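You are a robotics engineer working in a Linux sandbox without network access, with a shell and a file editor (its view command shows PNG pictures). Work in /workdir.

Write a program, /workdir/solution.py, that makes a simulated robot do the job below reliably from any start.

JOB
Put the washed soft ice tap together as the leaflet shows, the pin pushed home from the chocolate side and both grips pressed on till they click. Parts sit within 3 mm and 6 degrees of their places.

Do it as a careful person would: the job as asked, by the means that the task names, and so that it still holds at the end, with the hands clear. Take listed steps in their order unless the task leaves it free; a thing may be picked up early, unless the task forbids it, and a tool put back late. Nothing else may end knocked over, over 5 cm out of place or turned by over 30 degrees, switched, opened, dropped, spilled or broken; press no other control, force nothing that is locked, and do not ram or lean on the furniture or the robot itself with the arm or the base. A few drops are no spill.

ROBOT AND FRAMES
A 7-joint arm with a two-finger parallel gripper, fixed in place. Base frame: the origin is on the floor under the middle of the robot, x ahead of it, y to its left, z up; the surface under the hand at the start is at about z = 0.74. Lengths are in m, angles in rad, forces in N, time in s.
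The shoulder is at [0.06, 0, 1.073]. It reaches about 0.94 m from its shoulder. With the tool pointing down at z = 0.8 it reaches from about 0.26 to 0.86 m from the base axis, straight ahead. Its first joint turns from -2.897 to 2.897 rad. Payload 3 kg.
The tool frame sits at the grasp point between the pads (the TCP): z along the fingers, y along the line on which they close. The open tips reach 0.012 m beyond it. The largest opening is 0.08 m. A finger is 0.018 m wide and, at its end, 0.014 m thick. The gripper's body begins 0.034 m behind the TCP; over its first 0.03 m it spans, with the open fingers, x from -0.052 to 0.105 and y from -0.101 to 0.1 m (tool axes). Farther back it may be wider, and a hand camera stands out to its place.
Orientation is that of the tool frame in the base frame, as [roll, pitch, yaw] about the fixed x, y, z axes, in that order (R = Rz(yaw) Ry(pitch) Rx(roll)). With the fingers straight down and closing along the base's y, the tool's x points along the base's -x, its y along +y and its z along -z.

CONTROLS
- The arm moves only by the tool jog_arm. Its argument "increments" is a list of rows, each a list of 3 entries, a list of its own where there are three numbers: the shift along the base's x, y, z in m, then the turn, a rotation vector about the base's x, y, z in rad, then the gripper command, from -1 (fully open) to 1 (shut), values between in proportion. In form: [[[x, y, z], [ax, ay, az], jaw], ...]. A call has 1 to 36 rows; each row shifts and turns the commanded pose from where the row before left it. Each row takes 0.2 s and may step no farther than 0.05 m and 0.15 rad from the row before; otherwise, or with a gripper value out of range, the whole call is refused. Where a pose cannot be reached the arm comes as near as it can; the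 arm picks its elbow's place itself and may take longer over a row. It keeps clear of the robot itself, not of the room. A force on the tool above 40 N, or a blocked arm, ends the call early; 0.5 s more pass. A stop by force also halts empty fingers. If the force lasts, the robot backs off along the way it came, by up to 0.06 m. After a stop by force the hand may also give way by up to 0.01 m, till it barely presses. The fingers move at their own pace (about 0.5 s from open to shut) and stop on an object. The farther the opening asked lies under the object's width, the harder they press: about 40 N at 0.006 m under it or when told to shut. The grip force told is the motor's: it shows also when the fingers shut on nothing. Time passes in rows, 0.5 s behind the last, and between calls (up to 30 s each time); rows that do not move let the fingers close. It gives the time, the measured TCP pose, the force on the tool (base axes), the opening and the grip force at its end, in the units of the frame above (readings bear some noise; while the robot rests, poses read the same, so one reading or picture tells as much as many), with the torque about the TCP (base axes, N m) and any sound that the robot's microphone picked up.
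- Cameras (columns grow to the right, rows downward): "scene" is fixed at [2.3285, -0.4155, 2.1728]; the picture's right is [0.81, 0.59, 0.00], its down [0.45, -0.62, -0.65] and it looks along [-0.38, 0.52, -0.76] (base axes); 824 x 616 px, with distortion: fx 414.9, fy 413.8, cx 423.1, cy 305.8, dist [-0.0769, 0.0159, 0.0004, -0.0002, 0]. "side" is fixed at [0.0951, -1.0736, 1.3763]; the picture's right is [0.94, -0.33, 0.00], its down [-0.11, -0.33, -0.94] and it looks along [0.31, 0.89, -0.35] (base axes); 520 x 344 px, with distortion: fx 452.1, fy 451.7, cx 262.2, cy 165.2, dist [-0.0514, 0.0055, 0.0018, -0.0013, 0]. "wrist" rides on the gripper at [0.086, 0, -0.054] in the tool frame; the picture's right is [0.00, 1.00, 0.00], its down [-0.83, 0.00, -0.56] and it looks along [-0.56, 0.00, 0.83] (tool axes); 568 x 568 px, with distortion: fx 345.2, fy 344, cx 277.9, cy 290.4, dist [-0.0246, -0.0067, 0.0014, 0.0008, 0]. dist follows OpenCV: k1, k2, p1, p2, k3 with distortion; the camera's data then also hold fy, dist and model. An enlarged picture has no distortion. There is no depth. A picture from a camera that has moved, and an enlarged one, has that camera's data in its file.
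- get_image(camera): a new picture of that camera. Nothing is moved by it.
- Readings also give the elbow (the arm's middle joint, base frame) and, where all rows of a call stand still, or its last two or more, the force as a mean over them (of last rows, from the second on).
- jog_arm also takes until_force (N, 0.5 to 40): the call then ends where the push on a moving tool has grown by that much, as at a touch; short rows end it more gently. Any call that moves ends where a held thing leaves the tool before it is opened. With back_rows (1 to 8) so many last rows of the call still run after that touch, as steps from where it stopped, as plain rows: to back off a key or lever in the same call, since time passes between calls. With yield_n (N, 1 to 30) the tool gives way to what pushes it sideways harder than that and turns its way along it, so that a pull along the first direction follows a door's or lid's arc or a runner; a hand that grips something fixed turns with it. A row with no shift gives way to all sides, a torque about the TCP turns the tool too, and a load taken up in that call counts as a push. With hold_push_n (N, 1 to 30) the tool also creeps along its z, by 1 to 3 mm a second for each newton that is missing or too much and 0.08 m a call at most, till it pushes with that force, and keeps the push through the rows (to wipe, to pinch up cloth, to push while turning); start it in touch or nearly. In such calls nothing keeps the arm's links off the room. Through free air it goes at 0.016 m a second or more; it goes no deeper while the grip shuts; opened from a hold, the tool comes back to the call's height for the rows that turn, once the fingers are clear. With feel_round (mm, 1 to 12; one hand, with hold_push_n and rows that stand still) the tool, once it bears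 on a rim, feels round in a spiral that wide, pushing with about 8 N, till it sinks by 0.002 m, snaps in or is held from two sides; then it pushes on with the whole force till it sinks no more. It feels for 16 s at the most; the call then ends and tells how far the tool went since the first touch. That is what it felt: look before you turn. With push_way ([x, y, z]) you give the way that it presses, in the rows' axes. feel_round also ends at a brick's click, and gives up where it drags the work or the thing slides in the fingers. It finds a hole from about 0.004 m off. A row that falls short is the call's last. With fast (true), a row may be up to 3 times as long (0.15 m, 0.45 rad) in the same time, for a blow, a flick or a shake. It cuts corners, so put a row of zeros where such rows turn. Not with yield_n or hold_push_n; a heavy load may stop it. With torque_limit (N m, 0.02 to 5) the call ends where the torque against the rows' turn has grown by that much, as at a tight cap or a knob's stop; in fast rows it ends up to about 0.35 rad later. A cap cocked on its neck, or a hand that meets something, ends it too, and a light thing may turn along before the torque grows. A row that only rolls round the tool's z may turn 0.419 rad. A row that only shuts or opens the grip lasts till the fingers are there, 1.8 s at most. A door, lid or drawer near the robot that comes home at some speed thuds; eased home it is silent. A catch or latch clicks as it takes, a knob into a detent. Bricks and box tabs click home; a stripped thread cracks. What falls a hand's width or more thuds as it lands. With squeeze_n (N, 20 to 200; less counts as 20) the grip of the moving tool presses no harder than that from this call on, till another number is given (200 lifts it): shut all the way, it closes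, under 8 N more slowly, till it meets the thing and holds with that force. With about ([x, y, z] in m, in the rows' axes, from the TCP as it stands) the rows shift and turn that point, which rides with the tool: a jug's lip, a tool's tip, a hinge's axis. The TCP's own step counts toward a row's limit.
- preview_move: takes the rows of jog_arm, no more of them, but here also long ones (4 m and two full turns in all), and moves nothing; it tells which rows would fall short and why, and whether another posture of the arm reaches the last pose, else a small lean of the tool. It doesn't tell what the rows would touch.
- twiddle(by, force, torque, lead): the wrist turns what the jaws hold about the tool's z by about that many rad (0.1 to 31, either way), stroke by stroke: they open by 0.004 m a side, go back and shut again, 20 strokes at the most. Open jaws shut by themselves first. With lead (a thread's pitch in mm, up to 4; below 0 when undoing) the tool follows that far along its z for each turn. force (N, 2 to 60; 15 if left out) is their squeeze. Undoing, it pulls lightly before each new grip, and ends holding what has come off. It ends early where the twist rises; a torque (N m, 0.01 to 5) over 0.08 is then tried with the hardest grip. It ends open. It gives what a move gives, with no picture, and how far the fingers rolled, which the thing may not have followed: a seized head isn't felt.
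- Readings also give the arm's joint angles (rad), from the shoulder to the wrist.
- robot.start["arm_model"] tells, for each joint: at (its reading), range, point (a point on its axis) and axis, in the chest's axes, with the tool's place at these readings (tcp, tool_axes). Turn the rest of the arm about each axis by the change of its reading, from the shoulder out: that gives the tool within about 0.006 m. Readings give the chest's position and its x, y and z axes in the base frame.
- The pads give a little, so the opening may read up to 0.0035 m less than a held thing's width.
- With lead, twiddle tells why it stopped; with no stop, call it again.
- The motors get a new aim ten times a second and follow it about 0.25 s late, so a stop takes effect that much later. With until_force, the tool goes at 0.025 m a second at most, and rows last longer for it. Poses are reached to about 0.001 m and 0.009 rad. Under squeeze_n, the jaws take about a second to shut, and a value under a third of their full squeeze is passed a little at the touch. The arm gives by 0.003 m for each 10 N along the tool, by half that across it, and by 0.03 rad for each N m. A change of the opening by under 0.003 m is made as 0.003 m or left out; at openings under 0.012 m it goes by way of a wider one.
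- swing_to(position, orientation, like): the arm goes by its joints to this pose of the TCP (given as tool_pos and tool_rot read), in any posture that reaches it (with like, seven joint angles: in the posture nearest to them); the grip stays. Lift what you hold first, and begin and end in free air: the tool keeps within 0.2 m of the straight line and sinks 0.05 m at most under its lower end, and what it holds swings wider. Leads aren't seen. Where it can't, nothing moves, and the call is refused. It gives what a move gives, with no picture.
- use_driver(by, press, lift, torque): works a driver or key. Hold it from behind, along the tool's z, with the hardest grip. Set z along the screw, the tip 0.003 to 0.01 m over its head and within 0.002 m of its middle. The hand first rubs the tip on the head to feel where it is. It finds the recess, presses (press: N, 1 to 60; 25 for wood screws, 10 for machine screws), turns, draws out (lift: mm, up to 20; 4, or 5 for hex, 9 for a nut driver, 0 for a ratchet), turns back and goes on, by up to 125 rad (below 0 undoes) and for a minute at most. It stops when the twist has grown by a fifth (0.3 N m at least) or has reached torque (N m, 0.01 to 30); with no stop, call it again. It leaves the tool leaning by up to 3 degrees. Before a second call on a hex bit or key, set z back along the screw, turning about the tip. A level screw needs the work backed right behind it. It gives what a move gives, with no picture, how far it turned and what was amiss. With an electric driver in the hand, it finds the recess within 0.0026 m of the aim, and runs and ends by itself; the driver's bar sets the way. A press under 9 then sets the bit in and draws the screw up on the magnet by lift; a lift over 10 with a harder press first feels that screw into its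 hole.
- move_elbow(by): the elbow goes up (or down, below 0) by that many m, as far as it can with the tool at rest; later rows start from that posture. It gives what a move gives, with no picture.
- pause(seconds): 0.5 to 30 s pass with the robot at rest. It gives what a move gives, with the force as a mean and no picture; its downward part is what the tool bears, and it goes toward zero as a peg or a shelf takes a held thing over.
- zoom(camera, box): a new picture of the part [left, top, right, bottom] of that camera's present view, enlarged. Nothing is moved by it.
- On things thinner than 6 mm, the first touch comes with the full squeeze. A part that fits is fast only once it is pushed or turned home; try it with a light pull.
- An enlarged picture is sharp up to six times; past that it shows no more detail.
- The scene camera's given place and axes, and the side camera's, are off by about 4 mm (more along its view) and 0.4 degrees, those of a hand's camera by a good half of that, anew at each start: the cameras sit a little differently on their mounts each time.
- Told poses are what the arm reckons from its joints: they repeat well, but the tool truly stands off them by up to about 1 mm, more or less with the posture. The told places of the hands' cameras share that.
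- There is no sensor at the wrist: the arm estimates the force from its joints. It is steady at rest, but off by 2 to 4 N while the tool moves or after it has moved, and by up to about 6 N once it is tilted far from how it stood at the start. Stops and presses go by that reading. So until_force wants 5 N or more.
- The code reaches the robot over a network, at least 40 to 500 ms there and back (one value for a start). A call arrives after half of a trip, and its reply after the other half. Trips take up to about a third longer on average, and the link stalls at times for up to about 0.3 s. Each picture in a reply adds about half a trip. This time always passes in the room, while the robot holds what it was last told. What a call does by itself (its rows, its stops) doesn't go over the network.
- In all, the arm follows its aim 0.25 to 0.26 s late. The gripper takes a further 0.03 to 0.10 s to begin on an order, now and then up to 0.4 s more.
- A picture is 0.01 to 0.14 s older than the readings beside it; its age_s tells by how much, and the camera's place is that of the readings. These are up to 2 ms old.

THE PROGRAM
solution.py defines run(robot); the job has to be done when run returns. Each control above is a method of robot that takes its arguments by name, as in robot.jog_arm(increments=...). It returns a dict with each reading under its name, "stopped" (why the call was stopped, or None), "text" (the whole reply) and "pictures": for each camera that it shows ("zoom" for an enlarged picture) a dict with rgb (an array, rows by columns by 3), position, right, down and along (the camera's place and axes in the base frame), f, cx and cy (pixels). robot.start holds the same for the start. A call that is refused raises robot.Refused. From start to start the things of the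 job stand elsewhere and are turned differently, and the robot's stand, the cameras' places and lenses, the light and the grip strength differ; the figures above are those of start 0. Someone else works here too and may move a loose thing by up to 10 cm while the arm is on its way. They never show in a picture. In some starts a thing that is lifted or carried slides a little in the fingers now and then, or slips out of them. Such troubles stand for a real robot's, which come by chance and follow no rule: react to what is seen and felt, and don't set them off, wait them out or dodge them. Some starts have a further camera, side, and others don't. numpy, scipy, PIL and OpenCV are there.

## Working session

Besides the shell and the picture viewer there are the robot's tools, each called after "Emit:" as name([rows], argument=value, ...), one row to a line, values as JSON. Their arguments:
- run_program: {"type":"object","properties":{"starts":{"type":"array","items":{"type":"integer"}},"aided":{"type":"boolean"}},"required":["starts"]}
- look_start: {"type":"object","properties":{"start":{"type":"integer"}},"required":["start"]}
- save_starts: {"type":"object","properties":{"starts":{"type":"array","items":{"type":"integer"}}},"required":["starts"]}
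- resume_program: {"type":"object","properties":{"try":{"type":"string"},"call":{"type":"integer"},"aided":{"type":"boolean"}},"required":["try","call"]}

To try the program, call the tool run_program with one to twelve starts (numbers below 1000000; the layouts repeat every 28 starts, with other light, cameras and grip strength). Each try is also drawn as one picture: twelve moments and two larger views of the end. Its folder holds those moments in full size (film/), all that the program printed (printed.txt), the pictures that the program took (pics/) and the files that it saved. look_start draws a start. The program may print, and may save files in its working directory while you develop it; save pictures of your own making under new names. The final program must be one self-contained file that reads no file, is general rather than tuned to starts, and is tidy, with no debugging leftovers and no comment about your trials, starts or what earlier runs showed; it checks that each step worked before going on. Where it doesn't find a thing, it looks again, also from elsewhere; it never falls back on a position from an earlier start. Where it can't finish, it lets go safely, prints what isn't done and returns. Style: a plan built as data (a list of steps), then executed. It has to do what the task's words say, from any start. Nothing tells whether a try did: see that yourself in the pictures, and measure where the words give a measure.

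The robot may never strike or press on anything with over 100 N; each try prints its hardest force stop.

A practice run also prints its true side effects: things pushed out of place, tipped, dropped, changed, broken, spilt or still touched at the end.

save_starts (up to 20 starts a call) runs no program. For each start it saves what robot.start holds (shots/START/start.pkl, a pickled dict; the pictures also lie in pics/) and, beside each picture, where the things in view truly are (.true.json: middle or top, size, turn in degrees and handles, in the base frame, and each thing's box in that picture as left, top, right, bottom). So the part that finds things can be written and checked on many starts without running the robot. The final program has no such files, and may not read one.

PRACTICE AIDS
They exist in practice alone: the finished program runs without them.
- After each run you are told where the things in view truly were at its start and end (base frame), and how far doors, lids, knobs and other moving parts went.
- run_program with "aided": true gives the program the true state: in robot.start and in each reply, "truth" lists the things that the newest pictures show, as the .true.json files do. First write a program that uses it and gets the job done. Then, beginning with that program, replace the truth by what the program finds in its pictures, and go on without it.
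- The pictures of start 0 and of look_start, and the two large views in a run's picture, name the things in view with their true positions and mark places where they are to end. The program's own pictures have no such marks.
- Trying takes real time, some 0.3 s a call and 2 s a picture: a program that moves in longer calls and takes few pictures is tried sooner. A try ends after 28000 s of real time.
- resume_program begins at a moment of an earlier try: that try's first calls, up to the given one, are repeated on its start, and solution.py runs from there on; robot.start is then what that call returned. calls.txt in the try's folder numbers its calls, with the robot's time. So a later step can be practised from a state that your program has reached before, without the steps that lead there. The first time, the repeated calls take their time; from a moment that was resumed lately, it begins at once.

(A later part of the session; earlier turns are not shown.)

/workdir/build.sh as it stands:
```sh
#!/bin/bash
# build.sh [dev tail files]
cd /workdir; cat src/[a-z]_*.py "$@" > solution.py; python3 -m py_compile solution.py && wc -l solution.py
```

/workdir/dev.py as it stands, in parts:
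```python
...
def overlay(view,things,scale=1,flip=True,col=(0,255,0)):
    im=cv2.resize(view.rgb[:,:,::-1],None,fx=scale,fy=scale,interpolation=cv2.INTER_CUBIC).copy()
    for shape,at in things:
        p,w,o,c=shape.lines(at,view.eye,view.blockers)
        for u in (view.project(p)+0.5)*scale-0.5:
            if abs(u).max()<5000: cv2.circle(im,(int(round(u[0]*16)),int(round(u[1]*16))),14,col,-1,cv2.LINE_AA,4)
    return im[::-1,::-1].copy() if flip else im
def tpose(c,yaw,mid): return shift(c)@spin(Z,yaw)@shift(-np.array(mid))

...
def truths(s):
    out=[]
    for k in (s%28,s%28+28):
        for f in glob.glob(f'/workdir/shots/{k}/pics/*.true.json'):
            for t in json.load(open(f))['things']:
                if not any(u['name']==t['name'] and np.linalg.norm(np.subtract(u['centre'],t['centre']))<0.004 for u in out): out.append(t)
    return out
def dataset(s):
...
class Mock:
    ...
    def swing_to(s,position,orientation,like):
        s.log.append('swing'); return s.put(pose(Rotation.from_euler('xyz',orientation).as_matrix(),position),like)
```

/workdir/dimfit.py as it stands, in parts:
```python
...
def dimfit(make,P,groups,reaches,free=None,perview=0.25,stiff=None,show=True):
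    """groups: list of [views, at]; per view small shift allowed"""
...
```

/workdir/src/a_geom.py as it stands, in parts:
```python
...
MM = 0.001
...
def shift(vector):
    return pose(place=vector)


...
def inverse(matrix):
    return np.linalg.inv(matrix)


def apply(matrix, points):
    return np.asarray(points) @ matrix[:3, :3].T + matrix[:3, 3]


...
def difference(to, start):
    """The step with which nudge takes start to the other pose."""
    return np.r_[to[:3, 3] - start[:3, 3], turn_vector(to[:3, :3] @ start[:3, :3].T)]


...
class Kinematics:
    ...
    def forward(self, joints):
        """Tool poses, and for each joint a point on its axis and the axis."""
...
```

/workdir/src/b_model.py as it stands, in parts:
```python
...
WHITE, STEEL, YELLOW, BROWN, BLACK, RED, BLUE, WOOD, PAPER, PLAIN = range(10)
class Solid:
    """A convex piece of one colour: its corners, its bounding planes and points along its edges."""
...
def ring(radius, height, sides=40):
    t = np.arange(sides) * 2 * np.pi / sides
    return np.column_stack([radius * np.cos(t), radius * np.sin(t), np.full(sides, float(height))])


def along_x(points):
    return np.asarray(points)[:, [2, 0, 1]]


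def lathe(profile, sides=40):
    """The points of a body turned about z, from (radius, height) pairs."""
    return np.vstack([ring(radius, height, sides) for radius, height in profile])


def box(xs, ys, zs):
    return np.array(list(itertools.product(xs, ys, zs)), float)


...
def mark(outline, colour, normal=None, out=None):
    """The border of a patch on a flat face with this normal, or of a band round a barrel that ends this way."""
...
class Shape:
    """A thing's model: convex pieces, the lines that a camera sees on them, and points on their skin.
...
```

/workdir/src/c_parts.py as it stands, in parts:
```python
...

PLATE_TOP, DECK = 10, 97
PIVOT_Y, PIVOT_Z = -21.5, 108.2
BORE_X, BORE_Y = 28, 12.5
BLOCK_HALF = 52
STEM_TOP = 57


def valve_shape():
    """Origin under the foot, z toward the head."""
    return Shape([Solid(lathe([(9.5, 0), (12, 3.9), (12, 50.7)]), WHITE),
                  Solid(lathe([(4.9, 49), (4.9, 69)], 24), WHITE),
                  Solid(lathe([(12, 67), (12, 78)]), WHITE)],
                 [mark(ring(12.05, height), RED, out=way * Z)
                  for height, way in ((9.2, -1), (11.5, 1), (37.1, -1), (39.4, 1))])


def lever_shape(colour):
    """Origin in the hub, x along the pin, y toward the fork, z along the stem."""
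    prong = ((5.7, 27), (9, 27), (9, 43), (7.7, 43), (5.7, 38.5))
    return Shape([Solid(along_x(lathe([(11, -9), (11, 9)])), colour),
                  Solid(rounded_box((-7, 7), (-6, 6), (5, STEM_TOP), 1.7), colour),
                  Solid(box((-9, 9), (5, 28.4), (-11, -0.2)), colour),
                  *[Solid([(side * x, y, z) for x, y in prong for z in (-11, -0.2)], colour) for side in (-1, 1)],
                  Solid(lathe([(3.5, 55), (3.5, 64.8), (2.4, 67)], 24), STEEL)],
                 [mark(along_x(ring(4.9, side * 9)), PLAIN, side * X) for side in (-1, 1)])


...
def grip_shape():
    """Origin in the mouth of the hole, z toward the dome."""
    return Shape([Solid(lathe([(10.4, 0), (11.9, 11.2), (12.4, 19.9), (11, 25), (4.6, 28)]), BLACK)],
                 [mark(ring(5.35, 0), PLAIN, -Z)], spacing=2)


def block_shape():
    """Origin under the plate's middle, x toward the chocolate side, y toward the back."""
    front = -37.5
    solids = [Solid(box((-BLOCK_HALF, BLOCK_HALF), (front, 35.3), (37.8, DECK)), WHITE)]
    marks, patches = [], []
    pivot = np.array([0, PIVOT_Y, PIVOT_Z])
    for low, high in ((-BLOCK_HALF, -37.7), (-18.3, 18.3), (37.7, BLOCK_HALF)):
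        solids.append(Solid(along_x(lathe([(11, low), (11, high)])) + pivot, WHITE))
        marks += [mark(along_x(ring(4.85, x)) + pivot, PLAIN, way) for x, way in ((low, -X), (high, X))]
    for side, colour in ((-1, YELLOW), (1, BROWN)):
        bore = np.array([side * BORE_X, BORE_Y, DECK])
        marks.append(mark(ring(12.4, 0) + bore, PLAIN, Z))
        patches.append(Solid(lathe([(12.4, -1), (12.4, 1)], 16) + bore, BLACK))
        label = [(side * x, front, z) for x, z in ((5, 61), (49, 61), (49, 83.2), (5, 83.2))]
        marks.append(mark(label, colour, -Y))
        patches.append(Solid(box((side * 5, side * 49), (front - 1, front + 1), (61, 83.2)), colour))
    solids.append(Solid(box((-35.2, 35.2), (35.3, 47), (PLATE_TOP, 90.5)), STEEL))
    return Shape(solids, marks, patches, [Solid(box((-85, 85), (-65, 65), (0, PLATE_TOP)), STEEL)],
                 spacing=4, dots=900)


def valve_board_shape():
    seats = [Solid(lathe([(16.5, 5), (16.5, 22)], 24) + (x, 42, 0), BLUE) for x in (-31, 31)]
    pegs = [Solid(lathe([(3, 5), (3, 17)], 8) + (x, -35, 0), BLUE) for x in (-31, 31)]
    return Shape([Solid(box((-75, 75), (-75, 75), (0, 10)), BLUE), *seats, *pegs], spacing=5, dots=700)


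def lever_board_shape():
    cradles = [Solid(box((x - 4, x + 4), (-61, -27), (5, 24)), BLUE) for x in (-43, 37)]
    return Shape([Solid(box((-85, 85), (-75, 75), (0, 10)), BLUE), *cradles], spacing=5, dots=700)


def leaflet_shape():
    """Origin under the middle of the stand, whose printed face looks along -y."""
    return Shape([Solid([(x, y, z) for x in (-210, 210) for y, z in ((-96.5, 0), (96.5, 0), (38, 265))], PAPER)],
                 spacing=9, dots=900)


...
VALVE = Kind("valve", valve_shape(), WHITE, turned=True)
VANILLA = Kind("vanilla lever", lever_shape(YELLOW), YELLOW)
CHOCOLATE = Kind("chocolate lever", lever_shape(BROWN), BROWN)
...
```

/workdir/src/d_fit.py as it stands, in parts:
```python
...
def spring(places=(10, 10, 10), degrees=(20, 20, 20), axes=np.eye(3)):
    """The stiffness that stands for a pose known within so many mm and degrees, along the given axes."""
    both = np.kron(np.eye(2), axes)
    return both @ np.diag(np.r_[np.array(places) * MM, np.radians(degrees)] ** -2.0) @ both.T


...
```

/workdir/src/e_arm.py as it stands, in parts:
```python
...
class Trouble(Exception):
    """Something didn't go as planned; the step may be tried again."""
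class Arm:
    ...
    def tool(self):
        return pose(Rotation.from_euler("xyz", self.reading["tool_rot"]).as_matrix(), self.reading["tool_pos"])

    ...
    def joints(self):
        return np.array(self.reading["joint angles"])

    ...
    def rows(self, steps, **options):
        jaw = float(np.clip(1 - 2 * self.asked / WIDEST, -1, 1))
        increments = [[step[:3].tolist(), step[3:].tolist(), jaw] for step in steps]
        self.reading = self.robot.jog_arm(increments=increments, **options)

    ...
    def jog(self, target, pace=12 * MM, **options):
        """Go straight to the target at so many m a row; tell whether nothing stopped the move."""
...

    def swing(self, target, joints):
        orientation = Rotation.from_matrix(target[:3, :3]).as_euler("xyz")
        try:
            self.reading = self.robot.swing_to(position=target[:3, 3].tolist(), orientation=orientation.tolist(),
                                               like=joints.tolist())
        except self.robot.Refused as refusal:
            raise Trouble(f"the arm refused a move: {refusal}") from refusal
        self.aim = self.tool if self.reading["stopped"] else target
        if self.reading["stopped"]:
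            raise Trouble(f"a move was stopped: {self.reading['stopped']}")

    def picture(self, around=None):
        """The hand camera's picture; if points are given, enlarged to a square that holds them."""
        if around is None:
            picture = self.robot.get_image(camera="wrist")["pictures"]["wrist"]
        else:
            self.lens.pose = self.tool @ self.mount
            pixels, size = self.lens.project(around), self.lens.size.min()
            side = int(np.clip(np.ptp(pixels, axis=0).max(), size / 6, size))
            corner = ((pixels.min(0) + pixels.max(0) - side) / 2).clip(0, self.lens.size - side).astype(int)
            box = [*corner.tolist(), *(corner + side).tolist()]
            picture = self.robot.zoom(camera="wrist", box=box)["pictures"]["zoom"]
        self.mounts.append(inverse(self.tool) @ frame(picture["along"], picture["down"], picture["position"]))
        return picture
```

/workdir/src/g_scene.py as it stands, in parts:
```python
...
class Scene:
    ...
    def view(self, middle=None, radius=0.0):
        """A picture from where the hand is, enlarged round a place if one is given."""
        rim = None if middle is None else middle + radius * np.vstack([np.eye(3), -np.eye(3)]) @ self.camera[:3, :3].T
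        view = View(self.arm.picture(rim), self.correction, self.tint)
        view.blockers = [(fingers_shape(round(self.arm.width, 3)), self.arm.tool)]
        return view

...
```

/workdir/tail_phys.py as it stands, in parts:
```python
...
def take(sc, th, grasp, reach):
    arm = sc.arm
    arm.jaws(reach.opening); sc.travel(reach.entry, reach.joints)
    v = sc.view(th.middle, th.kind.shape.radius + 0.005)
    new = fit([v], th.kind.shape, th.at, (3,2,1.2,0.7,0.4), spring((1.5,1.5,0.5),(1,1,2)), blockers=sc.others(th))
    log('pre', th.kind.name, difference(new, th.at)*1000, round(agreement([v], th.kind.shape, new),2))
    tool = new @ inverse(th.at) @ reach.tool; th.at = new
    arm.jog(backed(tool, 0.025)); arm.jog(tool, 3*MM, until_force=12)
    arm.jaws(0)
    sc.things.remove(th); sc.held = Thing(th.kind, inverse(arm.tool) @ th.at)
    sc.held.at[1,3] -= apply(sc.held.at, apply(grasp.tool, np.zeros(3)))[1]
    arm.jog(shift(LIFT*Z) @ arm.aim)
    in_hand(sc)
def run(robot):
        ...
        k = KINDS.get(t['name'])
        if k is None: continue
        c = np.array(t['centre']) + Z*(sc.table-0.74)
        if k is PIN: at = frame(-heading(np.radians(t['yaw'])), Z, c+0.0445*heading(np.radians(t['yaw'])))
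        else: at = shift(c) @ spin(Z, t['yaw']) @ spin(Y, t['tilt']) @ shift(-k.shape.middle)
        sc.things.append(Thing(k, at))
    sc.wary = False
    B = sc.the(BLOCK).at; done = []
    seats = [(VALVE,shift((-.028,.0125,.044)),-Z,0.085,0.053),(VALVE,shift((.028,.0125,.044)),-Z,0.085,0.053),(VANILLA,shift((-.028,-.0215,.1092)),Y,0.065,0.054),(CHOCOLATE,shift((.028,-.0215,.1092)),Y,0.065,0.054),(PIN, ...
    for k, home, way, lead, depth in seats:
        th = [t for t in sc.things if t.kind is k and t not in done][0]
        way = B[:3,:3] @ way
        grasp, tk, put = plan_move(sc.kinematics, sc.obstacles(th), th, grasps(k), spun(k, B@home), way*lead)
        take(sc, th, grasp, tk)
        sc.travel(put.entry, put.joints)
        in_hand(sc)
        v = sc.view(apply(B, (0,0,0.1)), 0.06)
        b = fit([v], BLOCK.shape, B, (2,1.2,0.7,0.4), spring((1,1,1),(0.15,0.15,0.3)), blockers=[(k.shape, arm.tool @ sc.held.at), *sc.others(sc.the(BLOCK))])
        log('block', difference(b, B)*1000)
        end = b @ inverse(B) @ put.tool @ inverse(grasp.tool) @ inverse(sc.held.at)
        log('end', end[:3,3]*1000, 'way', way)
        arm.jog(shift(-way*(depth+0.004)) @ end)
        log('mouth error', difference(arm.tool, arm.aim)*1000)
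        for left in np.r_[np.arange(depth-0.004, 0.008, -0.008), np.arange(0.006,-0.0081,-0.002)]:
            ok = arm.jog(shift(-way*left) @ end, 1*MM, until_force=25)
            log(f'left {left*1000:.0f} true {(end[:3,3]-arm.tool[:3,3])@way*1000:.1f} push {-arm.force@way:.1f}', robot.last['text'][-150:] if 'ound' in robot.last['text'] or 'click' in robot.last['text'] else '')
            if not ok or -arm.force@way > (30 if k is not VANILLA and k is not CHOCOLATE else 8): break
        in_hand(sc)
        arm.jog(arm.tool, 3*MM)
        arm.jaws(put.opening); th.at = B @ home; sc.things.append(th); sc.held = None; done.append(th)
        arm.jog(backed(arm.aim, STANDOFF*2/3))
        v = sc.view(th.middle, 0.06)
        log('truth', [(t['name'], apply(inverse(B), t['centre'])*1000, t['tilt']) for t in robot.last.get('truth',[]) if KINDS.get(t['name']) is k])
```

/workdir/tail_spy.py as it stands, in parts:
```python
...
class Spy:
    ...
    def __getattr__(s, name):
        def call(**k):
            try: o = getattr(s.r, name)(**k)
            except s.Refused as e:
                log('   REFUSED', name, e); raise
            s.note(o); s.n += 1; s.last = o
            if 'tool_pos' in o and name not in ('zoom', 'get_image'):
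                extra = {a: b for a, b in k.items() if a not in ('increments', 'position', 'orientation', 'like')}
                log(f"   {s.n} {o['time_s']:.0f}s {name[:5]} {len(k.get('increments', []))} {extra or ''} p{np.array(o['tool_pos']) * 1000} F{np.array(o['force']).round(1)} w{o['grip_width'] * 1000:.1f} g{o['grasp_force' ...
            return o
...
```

View /workdir/v/a.png

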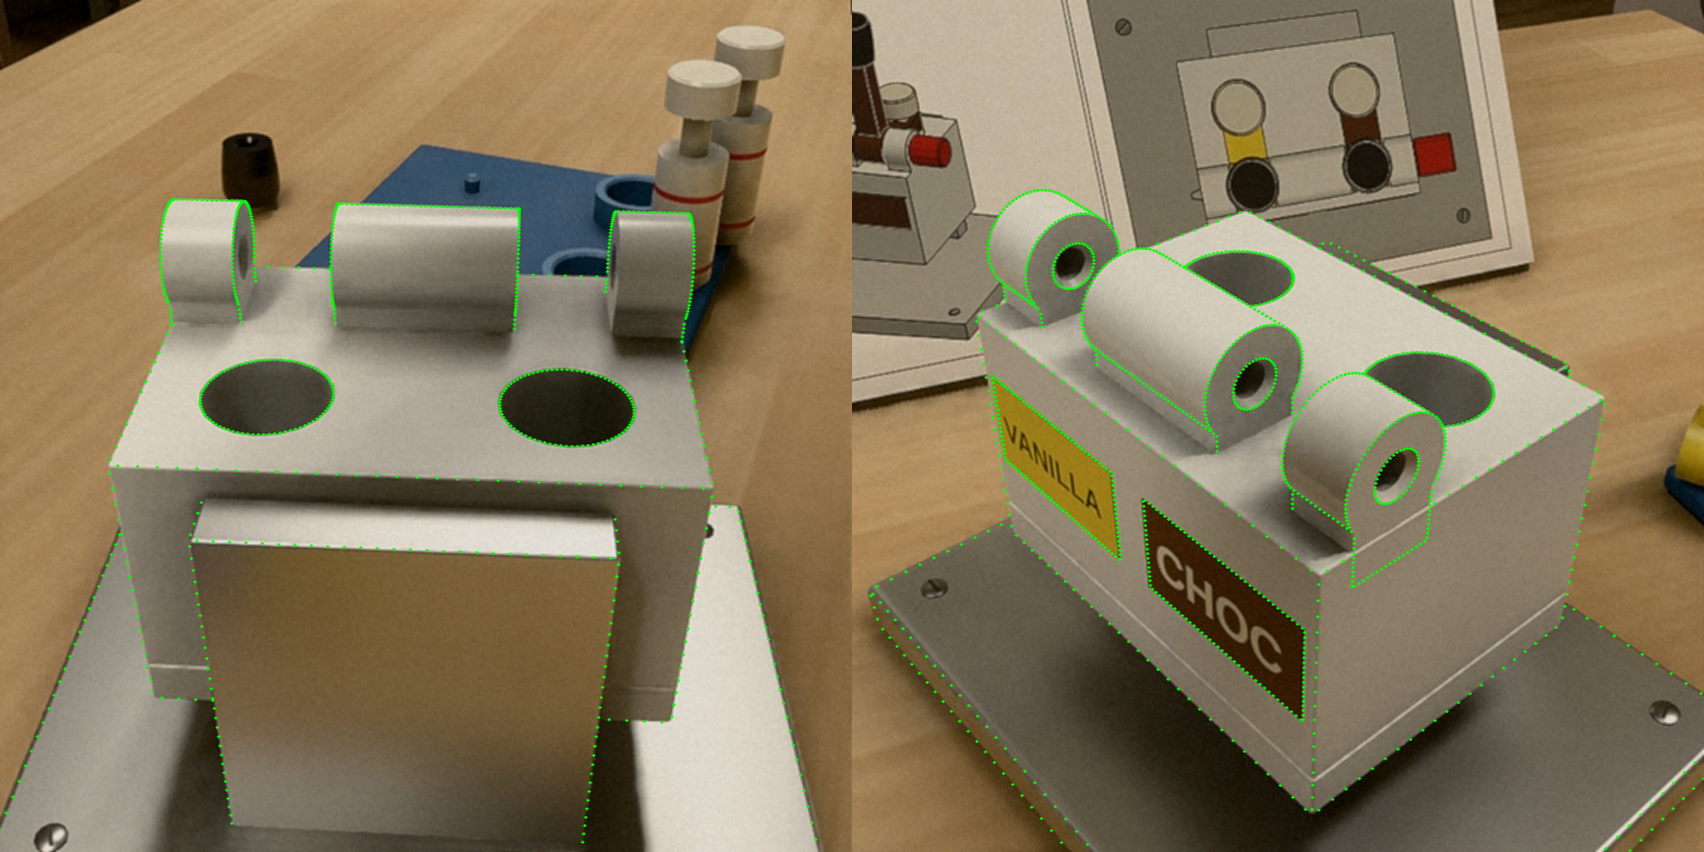

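```bash
cd /workdir; python3 - <<'E'
s=open('src/c_parts.py').read()
s=s.replace("PLATE_TOP, DECK = 10, 97\nPIVOT_Y, PIVOT_Z = -21.5, 108.2","PLATE_TOP, DECK, BORE_FLOOR = 12.5, 98, 48\nPIVOT_Y, PIVOT_Z = -21.5, 109.1")
s=s.replace("""[(9.5, 0), (12, 3.9), (12, 50.7)]""","[(9.5, 0), (12, 3), (12, 49.7)]").replace("[(4.9, 49), (4.9, 69)]","[(5, 48), (5, 68)]").replace("[(12, 67), (12, 78)]","[(12, 66), (12, 77), (11, 78)]")
s=s.replace("((9.2, -1), (11.5, 1), (37.1, -1), (39.4, 1))","((8.2, -1), (10.3, 1), (36.2, -1), (38.3, 1))")
s=s.replace("prong = ((5.7, 27), (9, 27), (9, 43), (7.7, 43), (5.7, 38.5))","prong = ((5.6, 27), (9, 27), (9, 43), (7.7, 43), (5.6, 38))").replace("(5, 28.4), (-11, -0.2)","(5, 28.3), (-10.8, 0)").replace("for z in (-11, -0.2)","for z in (-10.8, 0)")
s=s.replace("[(10.4, 0), (11.9, 11.2), (12.4, 19.9), (11, 25), (4.6, 28)]","[(10.4, 0), (11.8, 11.7), (12.3, 18.5), (11, 25), (3.6, 27.6)]").replace("ring(5.35, 0)","ring(5.3, 0)")
s=s.replace("(front, 35.3), (37.8, DECK)","(front, 35.4), (38.6, DECK)")
s=s.replace("""        solids.append(Solid(along_x(lathe([(11, low), (11, high)])) + pivot, WHITE))
""","""        solids.append(Solid(along_x(lathe([(11, low), (11, high)])) + pivot, WHITE))
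        solids.append(Solid(box((low, high), (PIVOT_Y - 8.8, PIVOT_Y + 8.8), (DECK - 0.1, PIVOT_Z - 6)), WHITE))
""")
s=s.replace("((5, 61), (49, 61), (49, 83.2), (5, 83.2))","((5, 61.8), (49, 61.8), (49, 84), (5, 84))").replace("(61, 83.2)), colour","(61.8, 84)), colour")
s=s.replace("box((-35.2, 35.2), (35.3, 47), (PLATE_TOP, 90.5))","box((-35.8, 35.8), (35.4, 47), (PLATE_TOP, 91.9))")
open('src/c_parts.py','w').write(s)
E
python3 t10.py | cut -c1-200
cat > t17.py <<'E'
from dimfit import *
S=(0,1,2,4,6,7,8,9)
def lb(p):
    g=type('g',(),p)
    cr=[Solid(box((x-g.w,x+g.w),ys,(5,g.h)),BLUE) for x in (g.x0,g.x1) for ys in ((g.y-g.l,g.y-g.s),(g.y+g.s,g.y+g.l))]
    return Shape([Solid(box((-g.a,g.a),(-g.b,g.b),(0,g.t)),BLUE),*cr],spacing=8)
def vb(p):
    g=type('g',(),p)
    se=[Solid(lathe([(g.r,5),(g.r,g.h)],24)+(x,g.y,0),BLUE) for x in (-g.x,g.x)]
    pe=[Solid(lathe([(g.pr,5),(g.pr,g.ph)],12)+(x,g.py,0),BLUE) for x in (-g.px,g.px)]
    return Shape([Solid(box((-g.a,g.a),(-g.b,g.b),(0,g.t)),BLUE),*se,*pe],[mark(ring(g.ri,g.h)+(x,g.y,0),PLAIN,Z) for x in (-g.x,g.x)],spacing=8)
GL=[];GV=[]
for s in S:
    D=dataset(s)
    for name,G,parts in (('lever board',GL,('pivot pin','chocolate lever')),('valve board',GV,('draw valve','lever grip'))):
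        t=[t for t in D['truth']+truths(s) if t['name']==name][0]
        G.append([[v for u,vs in D['parts'] if u['name'] in parts for v in vs][:6],tpose(t['centre'][:2]+[0.74],t['yaw'],[0,0,0])])
st=[spring((2,2,.5),(.05,.05,1))]*8
P=dict(w=4,h=24,x0=-37,x1=34,y=-44,l=15,s=3.3,a=85,b=75,t=10)
P=dimfit(lb,P,GL,[5,4,3,2,1.5,1,0.6],stiff=st)
Q=dict(r=16.5,h=22,y=39,x=29,pr=3,ph=17,py=-35,px=31,a=75,b=75,t=10,ri=13)
Q=dimfit(vb,Q,GV,[5,4,3,2,1.5,1,0.6],stiff=st)
cv2.imwrite('v/a.png',np.hstack([overlay(GL[0][0][k],[(lb(P),GL[0][1])]) for k in (2,)]+[overlay(GV[3][0][k],[(vb(Q),GV[3][1])]) for k in (0,4)]))
E
python3 t17.py
```

```text
0 [-0.56 -0.8  -2.64 -0.92 -0.51  0.11] [-0.66 -0.35 -0.43 -6.19] [0.84 0.78 0.63 0.75 0.72]  leafl [ 1. -0.] 0 lever [-2.  0.] -0 valve [-2. -1.] -0 7
1 [ 0.63 -2.32 -2.82  3.34  0.96  1.04] [ 0.51  0.32 -0.04  6.8 ] [0.86 0.9  0.91 0.85 0.85]  leafl [3. 5.] 0 lever [-0. -0.] -0 valve [-2. -0.] 0 7
2 [ 0.76  0.65  2.98 -0.57 -0.07 -1.58] [ 1.04 -0.21 -0.07 -0.8 ] [0.78 0.71 0.77 0.84 0.8 ]  leafl [4. 3.] -0 lever [ 0. -1.] -0 valve [ 1. -3.] 0 7
4 [ 1.   -0.73  2.4  -1.4   2.91  2.93] [-0.79 -1.28  0.28 -4.83] [0.85 0.85 0.79 0.83 0.74]  leafl [3. 5.] 0 lever [-0. -2.] -0 valve [-0. -2.] -90 7
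6 [-1.18 -0.81  0.61  1.45 -2.61 -0.37] [0.5  0.4  0.63 4.82] [0.85 0.8  0.88 0.81 0.7 ]  leafl [4. 3.] -0 lever [-0. -0.] -1 valve [ 1. -3.] -0 7
7 [ 1.38  1.88  5.9  -0.73  1.89 -0.93] [ 1.    0.93  0.33 -7.58] [0.83 0.69 0.85 0.81 0.67]  leafl [5. 5.] -0 lever [0. 0.] -0 valve [ 1. -2.] 1 7
8 [-1.83  0.55  0.6  -0.2  -2.52 -1.69] [-1.22  0.14  0.5  -9.73] [0.85 0.8  0.79 0.87 0.84]  leafl [ 1. -2.] 0 lever [-3. -0.] -1 valve [-3. -1.] 1 7
9 [-0.31 -0.26 -0.08  1.61  0.95  1.35] [ 1.21 -0.4  -1.14  2.63] [0.78 0.79 0.8  0.86 0.82]  leafl [ 6. -3.] -1 lever [ 1. -1.] -0 valve [ 2. -2.] -0 7
11 [-0.57 -1.76  1.42 -2.01  0.5   0.2 ] [ 1.51  0.24  0.87 -8.12] [0.84 0.8  0.84 0.63 0.58]  leafl [6. 3.] -0 lever [ 1. -1.] -0 valve [ 1. -0.] 1 7
13 [ 1.17 -1.4  -4.42 -1.29 -0.82 -3.12] [ 0.58  0.4  -0.46 -8.9 ] [0.76 0.82 0.87 0.69 0.76]  leafl [ 3. -3.] -1 lever [-1. -1.] -0 valve [-0. -4.] 1 6
16 [ 0.13 -1.16  1.46  3.55 -0.71 -1.17] [-0.44  0.99  0.14 -5.93] [0.86 0.84 0.86 0.83 0.77]  leafl [3. 2.] -0 lever [-1.  2.] -0 valve [-1.  2.] 1 6
17 [-0.24 -0.62  2.36  3.18  1.17  1.86] [-1.12  1.74  0.5   1.09] [0.85 0.76 0.85 0.78 0.82]  leafl [0. 5.] -0 lever [-1.  1.] 0 valve [-3.  0.] 0 6
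18 [-1.24  1.84 -0.38 -4.06  1.58  3.2 ] [ 0.96  1.11 -0.9  -7.24] [0.65 0.58 0.75 0.65 0.78]  leafl [3. 3.] -0 lever [-0. -1.] 0 valve [ 1. -3.] -0 7
{'w': 3.87, 'h': 23.54, 'x0': -35.03, 'x1': 35.19, 'y': -44.94, 'l': 16.79, 's': 2.86, 'a': 84.71, 'b': 74.6, 't': 8.54} agree 0.568
{'r': 14.85, 'h': 21.37, 'y': 36.3, 'x': 33.02, 'pr': 0.04, 'ph': 15.01, 'py': -34.62, 'px': 31.97, 'a': 74.71, 'b': 74.72, 't': 8.59, 'ri': 14.82} agree 0.497
```

View /workdir/v/a.png

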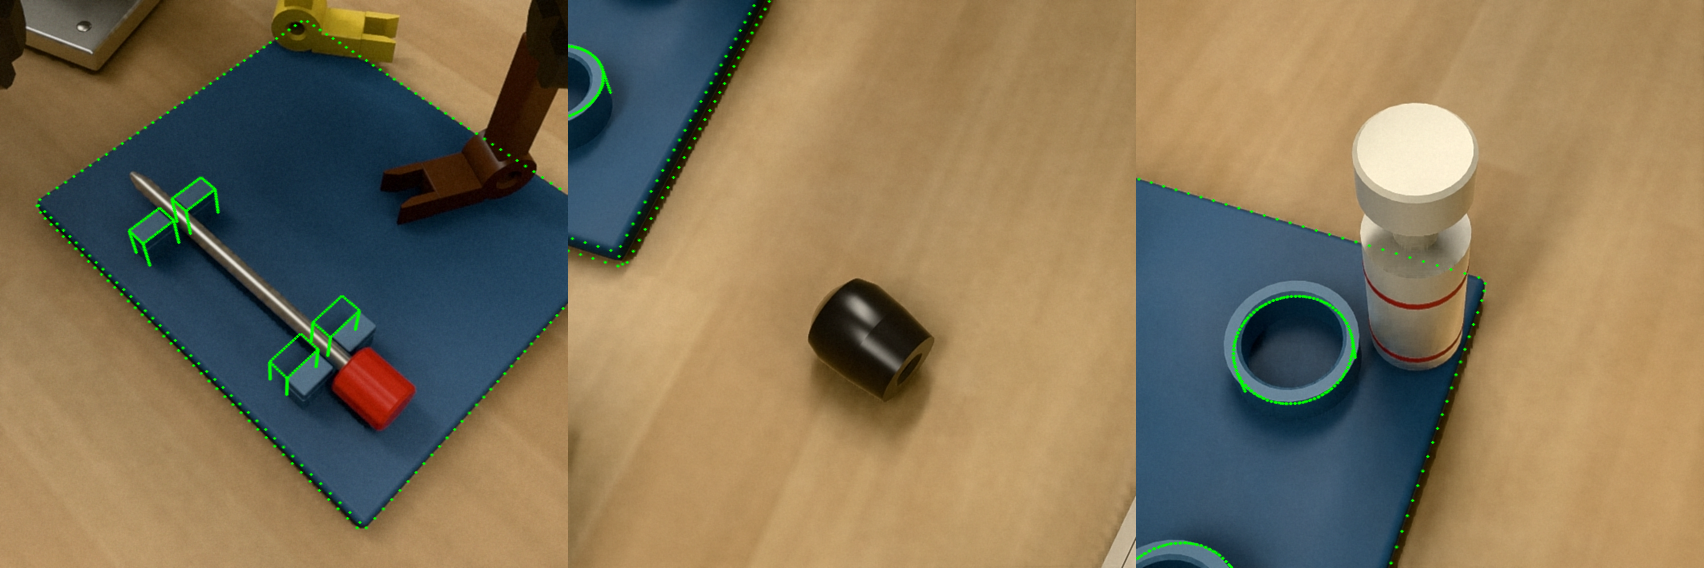

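```bash
cd /workdir; sed -i "s/P=dict(w=4,h=24,x0=-37,x1=34,y=-44,l=15,s=3.3,a=85,b=75,t=10)/P=dict(w=4,h=24,x0=-35,x1=44,y=-45,l=17,s=3.3,a=85,b=75,t=10)/; s/Q=dict(r=16.5,h=22,y=39,x=29,pr=3,ph=17,py=-35,px=31,a=75,b=75,t=10,ri=13)/Q=dict(r=17.3,h=22,y=35,x=32,pr=3,ph=16,py=-35,px=32,a=75,b=75,t=10,ri=13.5)/; s/\[5,4,3,2,1.5,1,0.6\]/[2.5,2,2,1.5,1,0.6]/" t17.py; python3 t17.py
```

```text
{'w': 3.88, 'h': 23.54, 'x0': -35.02, 'x1': 42.97, 'y': -45.06, 'l': 16.77, 's': 2.98, 'a': 84.66, 'b': 74.48, 't': 8.59} agree 0.671
{'r': 16.9, 'h': 21.77, 'y': 35.02, 'x': 33.53, 'pr': 2.97, 'ph': 14.96, 'py': -34.73, 'px': 33.76, 'a': 74.63, 'b': 74.94, 't': 8.01, 'ri': 12.66} agree 0.448
```

View /workdir/v/a.png

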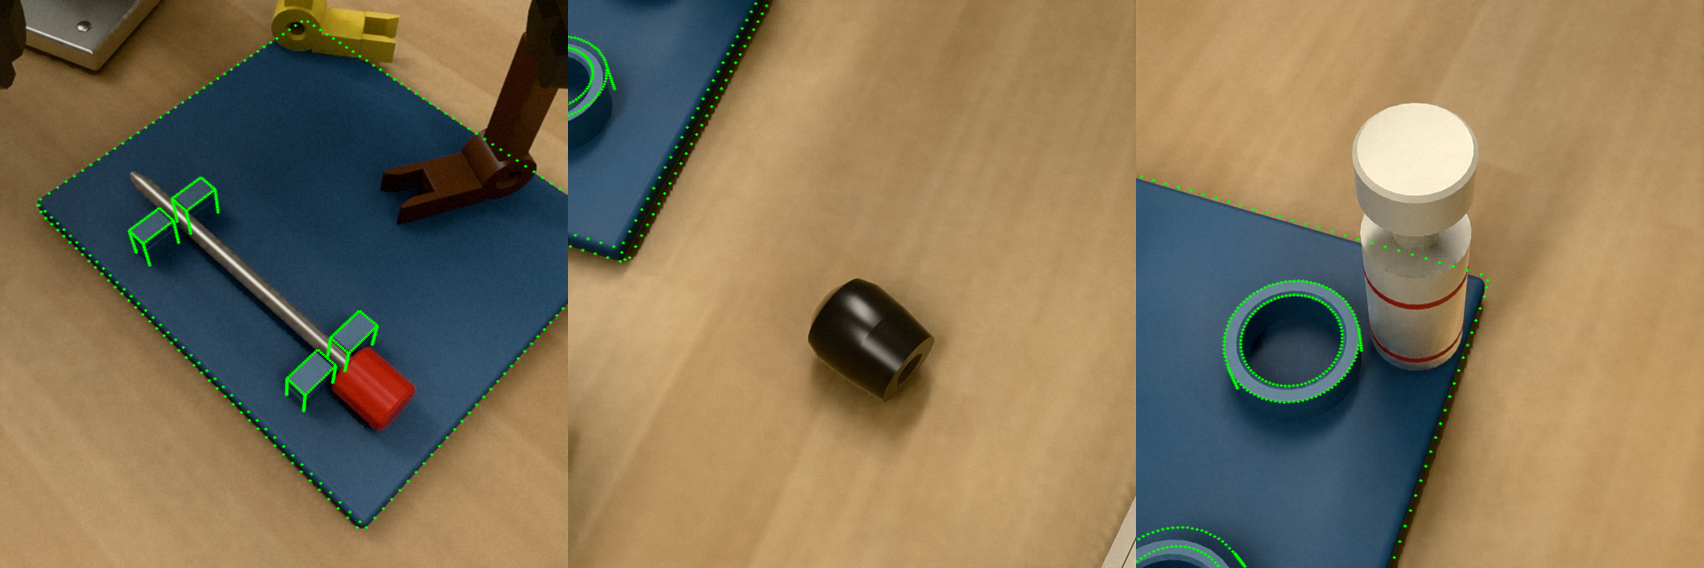

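```bash
cd /workdir; sed -i "s/y=35,x=32,pr=3,ph=16,py=-35,px=32/y=35,x=35.5,pr=3,ph=15,py=-35,px=35.5/; s/^P=dimfit(lb/#P=dimfit(lb/" t17.py; python3 t17.py
python3 - <<'E'
s=open('src/c_parts.py').read()
a=s.index("def valve_board_shape"); b=s.index("def leaflet_shape")
s=s[:a]+'''def valve_board_shape():
    seats = [Solid(lathe([(17, 5), (17, 22)], 24) + (x, 35, 0), BLUE) for x in (-35, 35)]
    pegs = [Solid(lathe([(3, 5), (3, 15)], 8) + (x, -35, 0), BLUE) for x in (-35, 35)]
    return Shape([Solid(box((-75, 75), (-75, 75), (0, BOARD_TOP)), BLUE), *seats, *pegs],
                 [mark(ring(12.7, 22) + (x, 35, 0), PLAIN, Z) for x in (-35, 35)], spacing=5, dots=700)


def lever_board_shape():
    cradles = [Solid(box((x - 4, x + 4), (-62, -28), (5, 24)), BLUE) for x in (-35, 43)]
    return Shape([Solid(box((-85, 85), (-75, 75), (0, BOARD_TOP)), BLUE), *cradles], spacing=5, dots=700)


'''+s[b:]
s=s.replace("BLOCK_HALF = 52\n","BLOCK_HALF = 52\nBOARD_TOP = 10\n")
open('src/c_parts.py','w').write(s)

s=open('src/e_arm.py').read()
a=s.index("    def swing(self"); b=s.index("    def picture(self")
s=s[:a]+'''    def swing(self, target, joints):
        """Go to a pose by the joints; where the arm finds no way of its own, lead it along that path by rows."""
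        orientation = Rotation.from_matrix(target[:3, :3]).as_euler("xyz")
        try:
            self.reading = self.robot.swing_to(position=target[:3, 3].tolist(), orientation=orientation.tolist(),
                                               like=joints.tolist())
        except self.robot.Refused:
            count = min(int(np.abs(joints - self.joints).sum() / 0.08) + 2, 36 * 3)
            tools = [self.aim, *self.kinematics.forward(np.linspace(self.joints, joints, count)[1:-1])[0], target]
            steps = [difference(after, before) for before, after in zip(tools, tools[1:])]
            for done in range(0, len(steps), 36):
                self.rows(steps[done:done + 36])
                if self.reading["stopped"]:
                    break
        self.aim = self.tool if self.reading["stopped"] else target
        if self.reading["stopped"]:
            raise Trouble(f"a move was stopped: {self.reading['stopped']}")

'''+s[b:]
open('src/e_arm.py','w').write(s)

s=open('tail_phys.py').read()
s=s.replace("    tool = new @ inverse(th.at) @ reach.tool; th.at = new","    tool = new @ inverse(th.at) @ reach.tool; th.at = tool @ inverse(grasp.tool)")
s=s.replace("(-.028,.0125,.044)","(-.028,.0125,.048)").replace("(.028,.0125,.044)","(.028,.0125,.048)").replace("0.085,0.053","0.085,0.05").replace(".1092",".1106").replace(".1082",".1091")
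s=s.replace("v = sc.view(apply(B, (0,0,0.1)), 0.06)","v = sc.view(apply(B, (0,0,0.085)), 0.09)").replace("(2,1.2,0.7,0.4), spring((1,1,1),(0.15,0.15,0.3))","(4,3,2,1.2,0.7,0.4), spring((2,2,0.7),(0.15,0.15,1))")
s=s.replace("""        for left in np.r_[np.arange(depth-0.004, 0.008, -0.008), np.arange(0.006,-0.0081,-0.002)]:""","""        for left in np.r_[np.arange(depth-0.004, 0.008, -0.008), np.arange(0.006,-0.0141,-0.002)] if k is not VALVE else (0.002,-0.002):""")
s=s.replace("        arm.jog(arm.tool, 3*MM)\n","        arm.jog(shift(way*min(0,(arm.tool[:3,3]-arm.aim[:3,3])@way)-(0.001*Z if k in (VANILLA,CHOCOLATE) else 0)) @ arm.aim, 3*MM)\n")
open('tail_phys.py','w').write(s)
s=open('tail_spy.py').read()
s=s.replace("if a not in s.start and a != 'truth'}","if a not in s.start and a not in ('truth','mean force') and 'joints allow' not in a}")
open('tail_spy.py','w').write(s)
E
./build.sh tail_spy.py tail_phys.py
```

```text
{'r': 16.93, 'h': 21.82, 'y': 35.01, 'x': 35.0, 'pr': 3.24, 'ph': 15.36, 'py': -35.0, 'px': 34.99, 'a': 74.73, 'b': 74.67, 't': 8.54, 'ri': 12.55} agree 0.691
1426 solution.py
```

Emit:
run_program(starts=[0], aided=true)

```text
start 0: the program ran to its end; ended at 285 s after 174 calls; force stops 0; side effects: none; picture: runs/016_start0/film.png
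truly, at the start (base frame, m): soft ice tap block middle [0.642, 0.143, 0.8], turned -161.0 degrees; draw valve middle [0.664, 0.4, 0.789], turned -123.0 degrees; vanilla lever middle [0.667, -0.011, 0.789], turned -145.0 degrees; draw valve middle [0.656, 0.357, 0.789], turned 0.0 degrees; chocolate lever middle [0.639, -0.101, 0.789], turned 63.0 degrees; pivot pin middle [0.551, -0.081, 0.762], turned -90.0 degrees; lever grip middle [0.47, 0.372, 0.754], turned 79.0 degrees; lever grip middle [0.601, 0.272, 0.752], turned 166.0 degrees; lever board middle [0.595, -0.075, 0.752], turned -90.0 degrees
truly, at the end (base frame, m): soft ice tap block middle [0.643, 0.144, 0.8], turned -162.0 degrees; draw valve middle [0.673, 0.142, 0.827], turned -127.0 degrees; vanilla lever middle [0.668, 0.158, 0.877], turned -161.0 degrees; draw valve middle [0.62, 0.124, 0.827], turned -74.0 degrees; chocolate lever middle [0.615, 0.141, 0.877], turned -161.0 degrees; pivot pin middle [0.622, 0.16, 0.848], turned -162.0 degrees; lever grip middle [0.47, 0.372, 0.754], turned 79.0 degrees; lever grip middle [0.601, 0.272, 0.752], turned 166.0 degrees; valve board middle [0.595, 0.365, 0.751], turned -90.0 degrees; lever board middle [0.595, -0.075, 0.752], turned -90.0 degrees; soft ice tap leaflet middle [0.896, 0.181, 0.873], turned -91.0 degrees
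```

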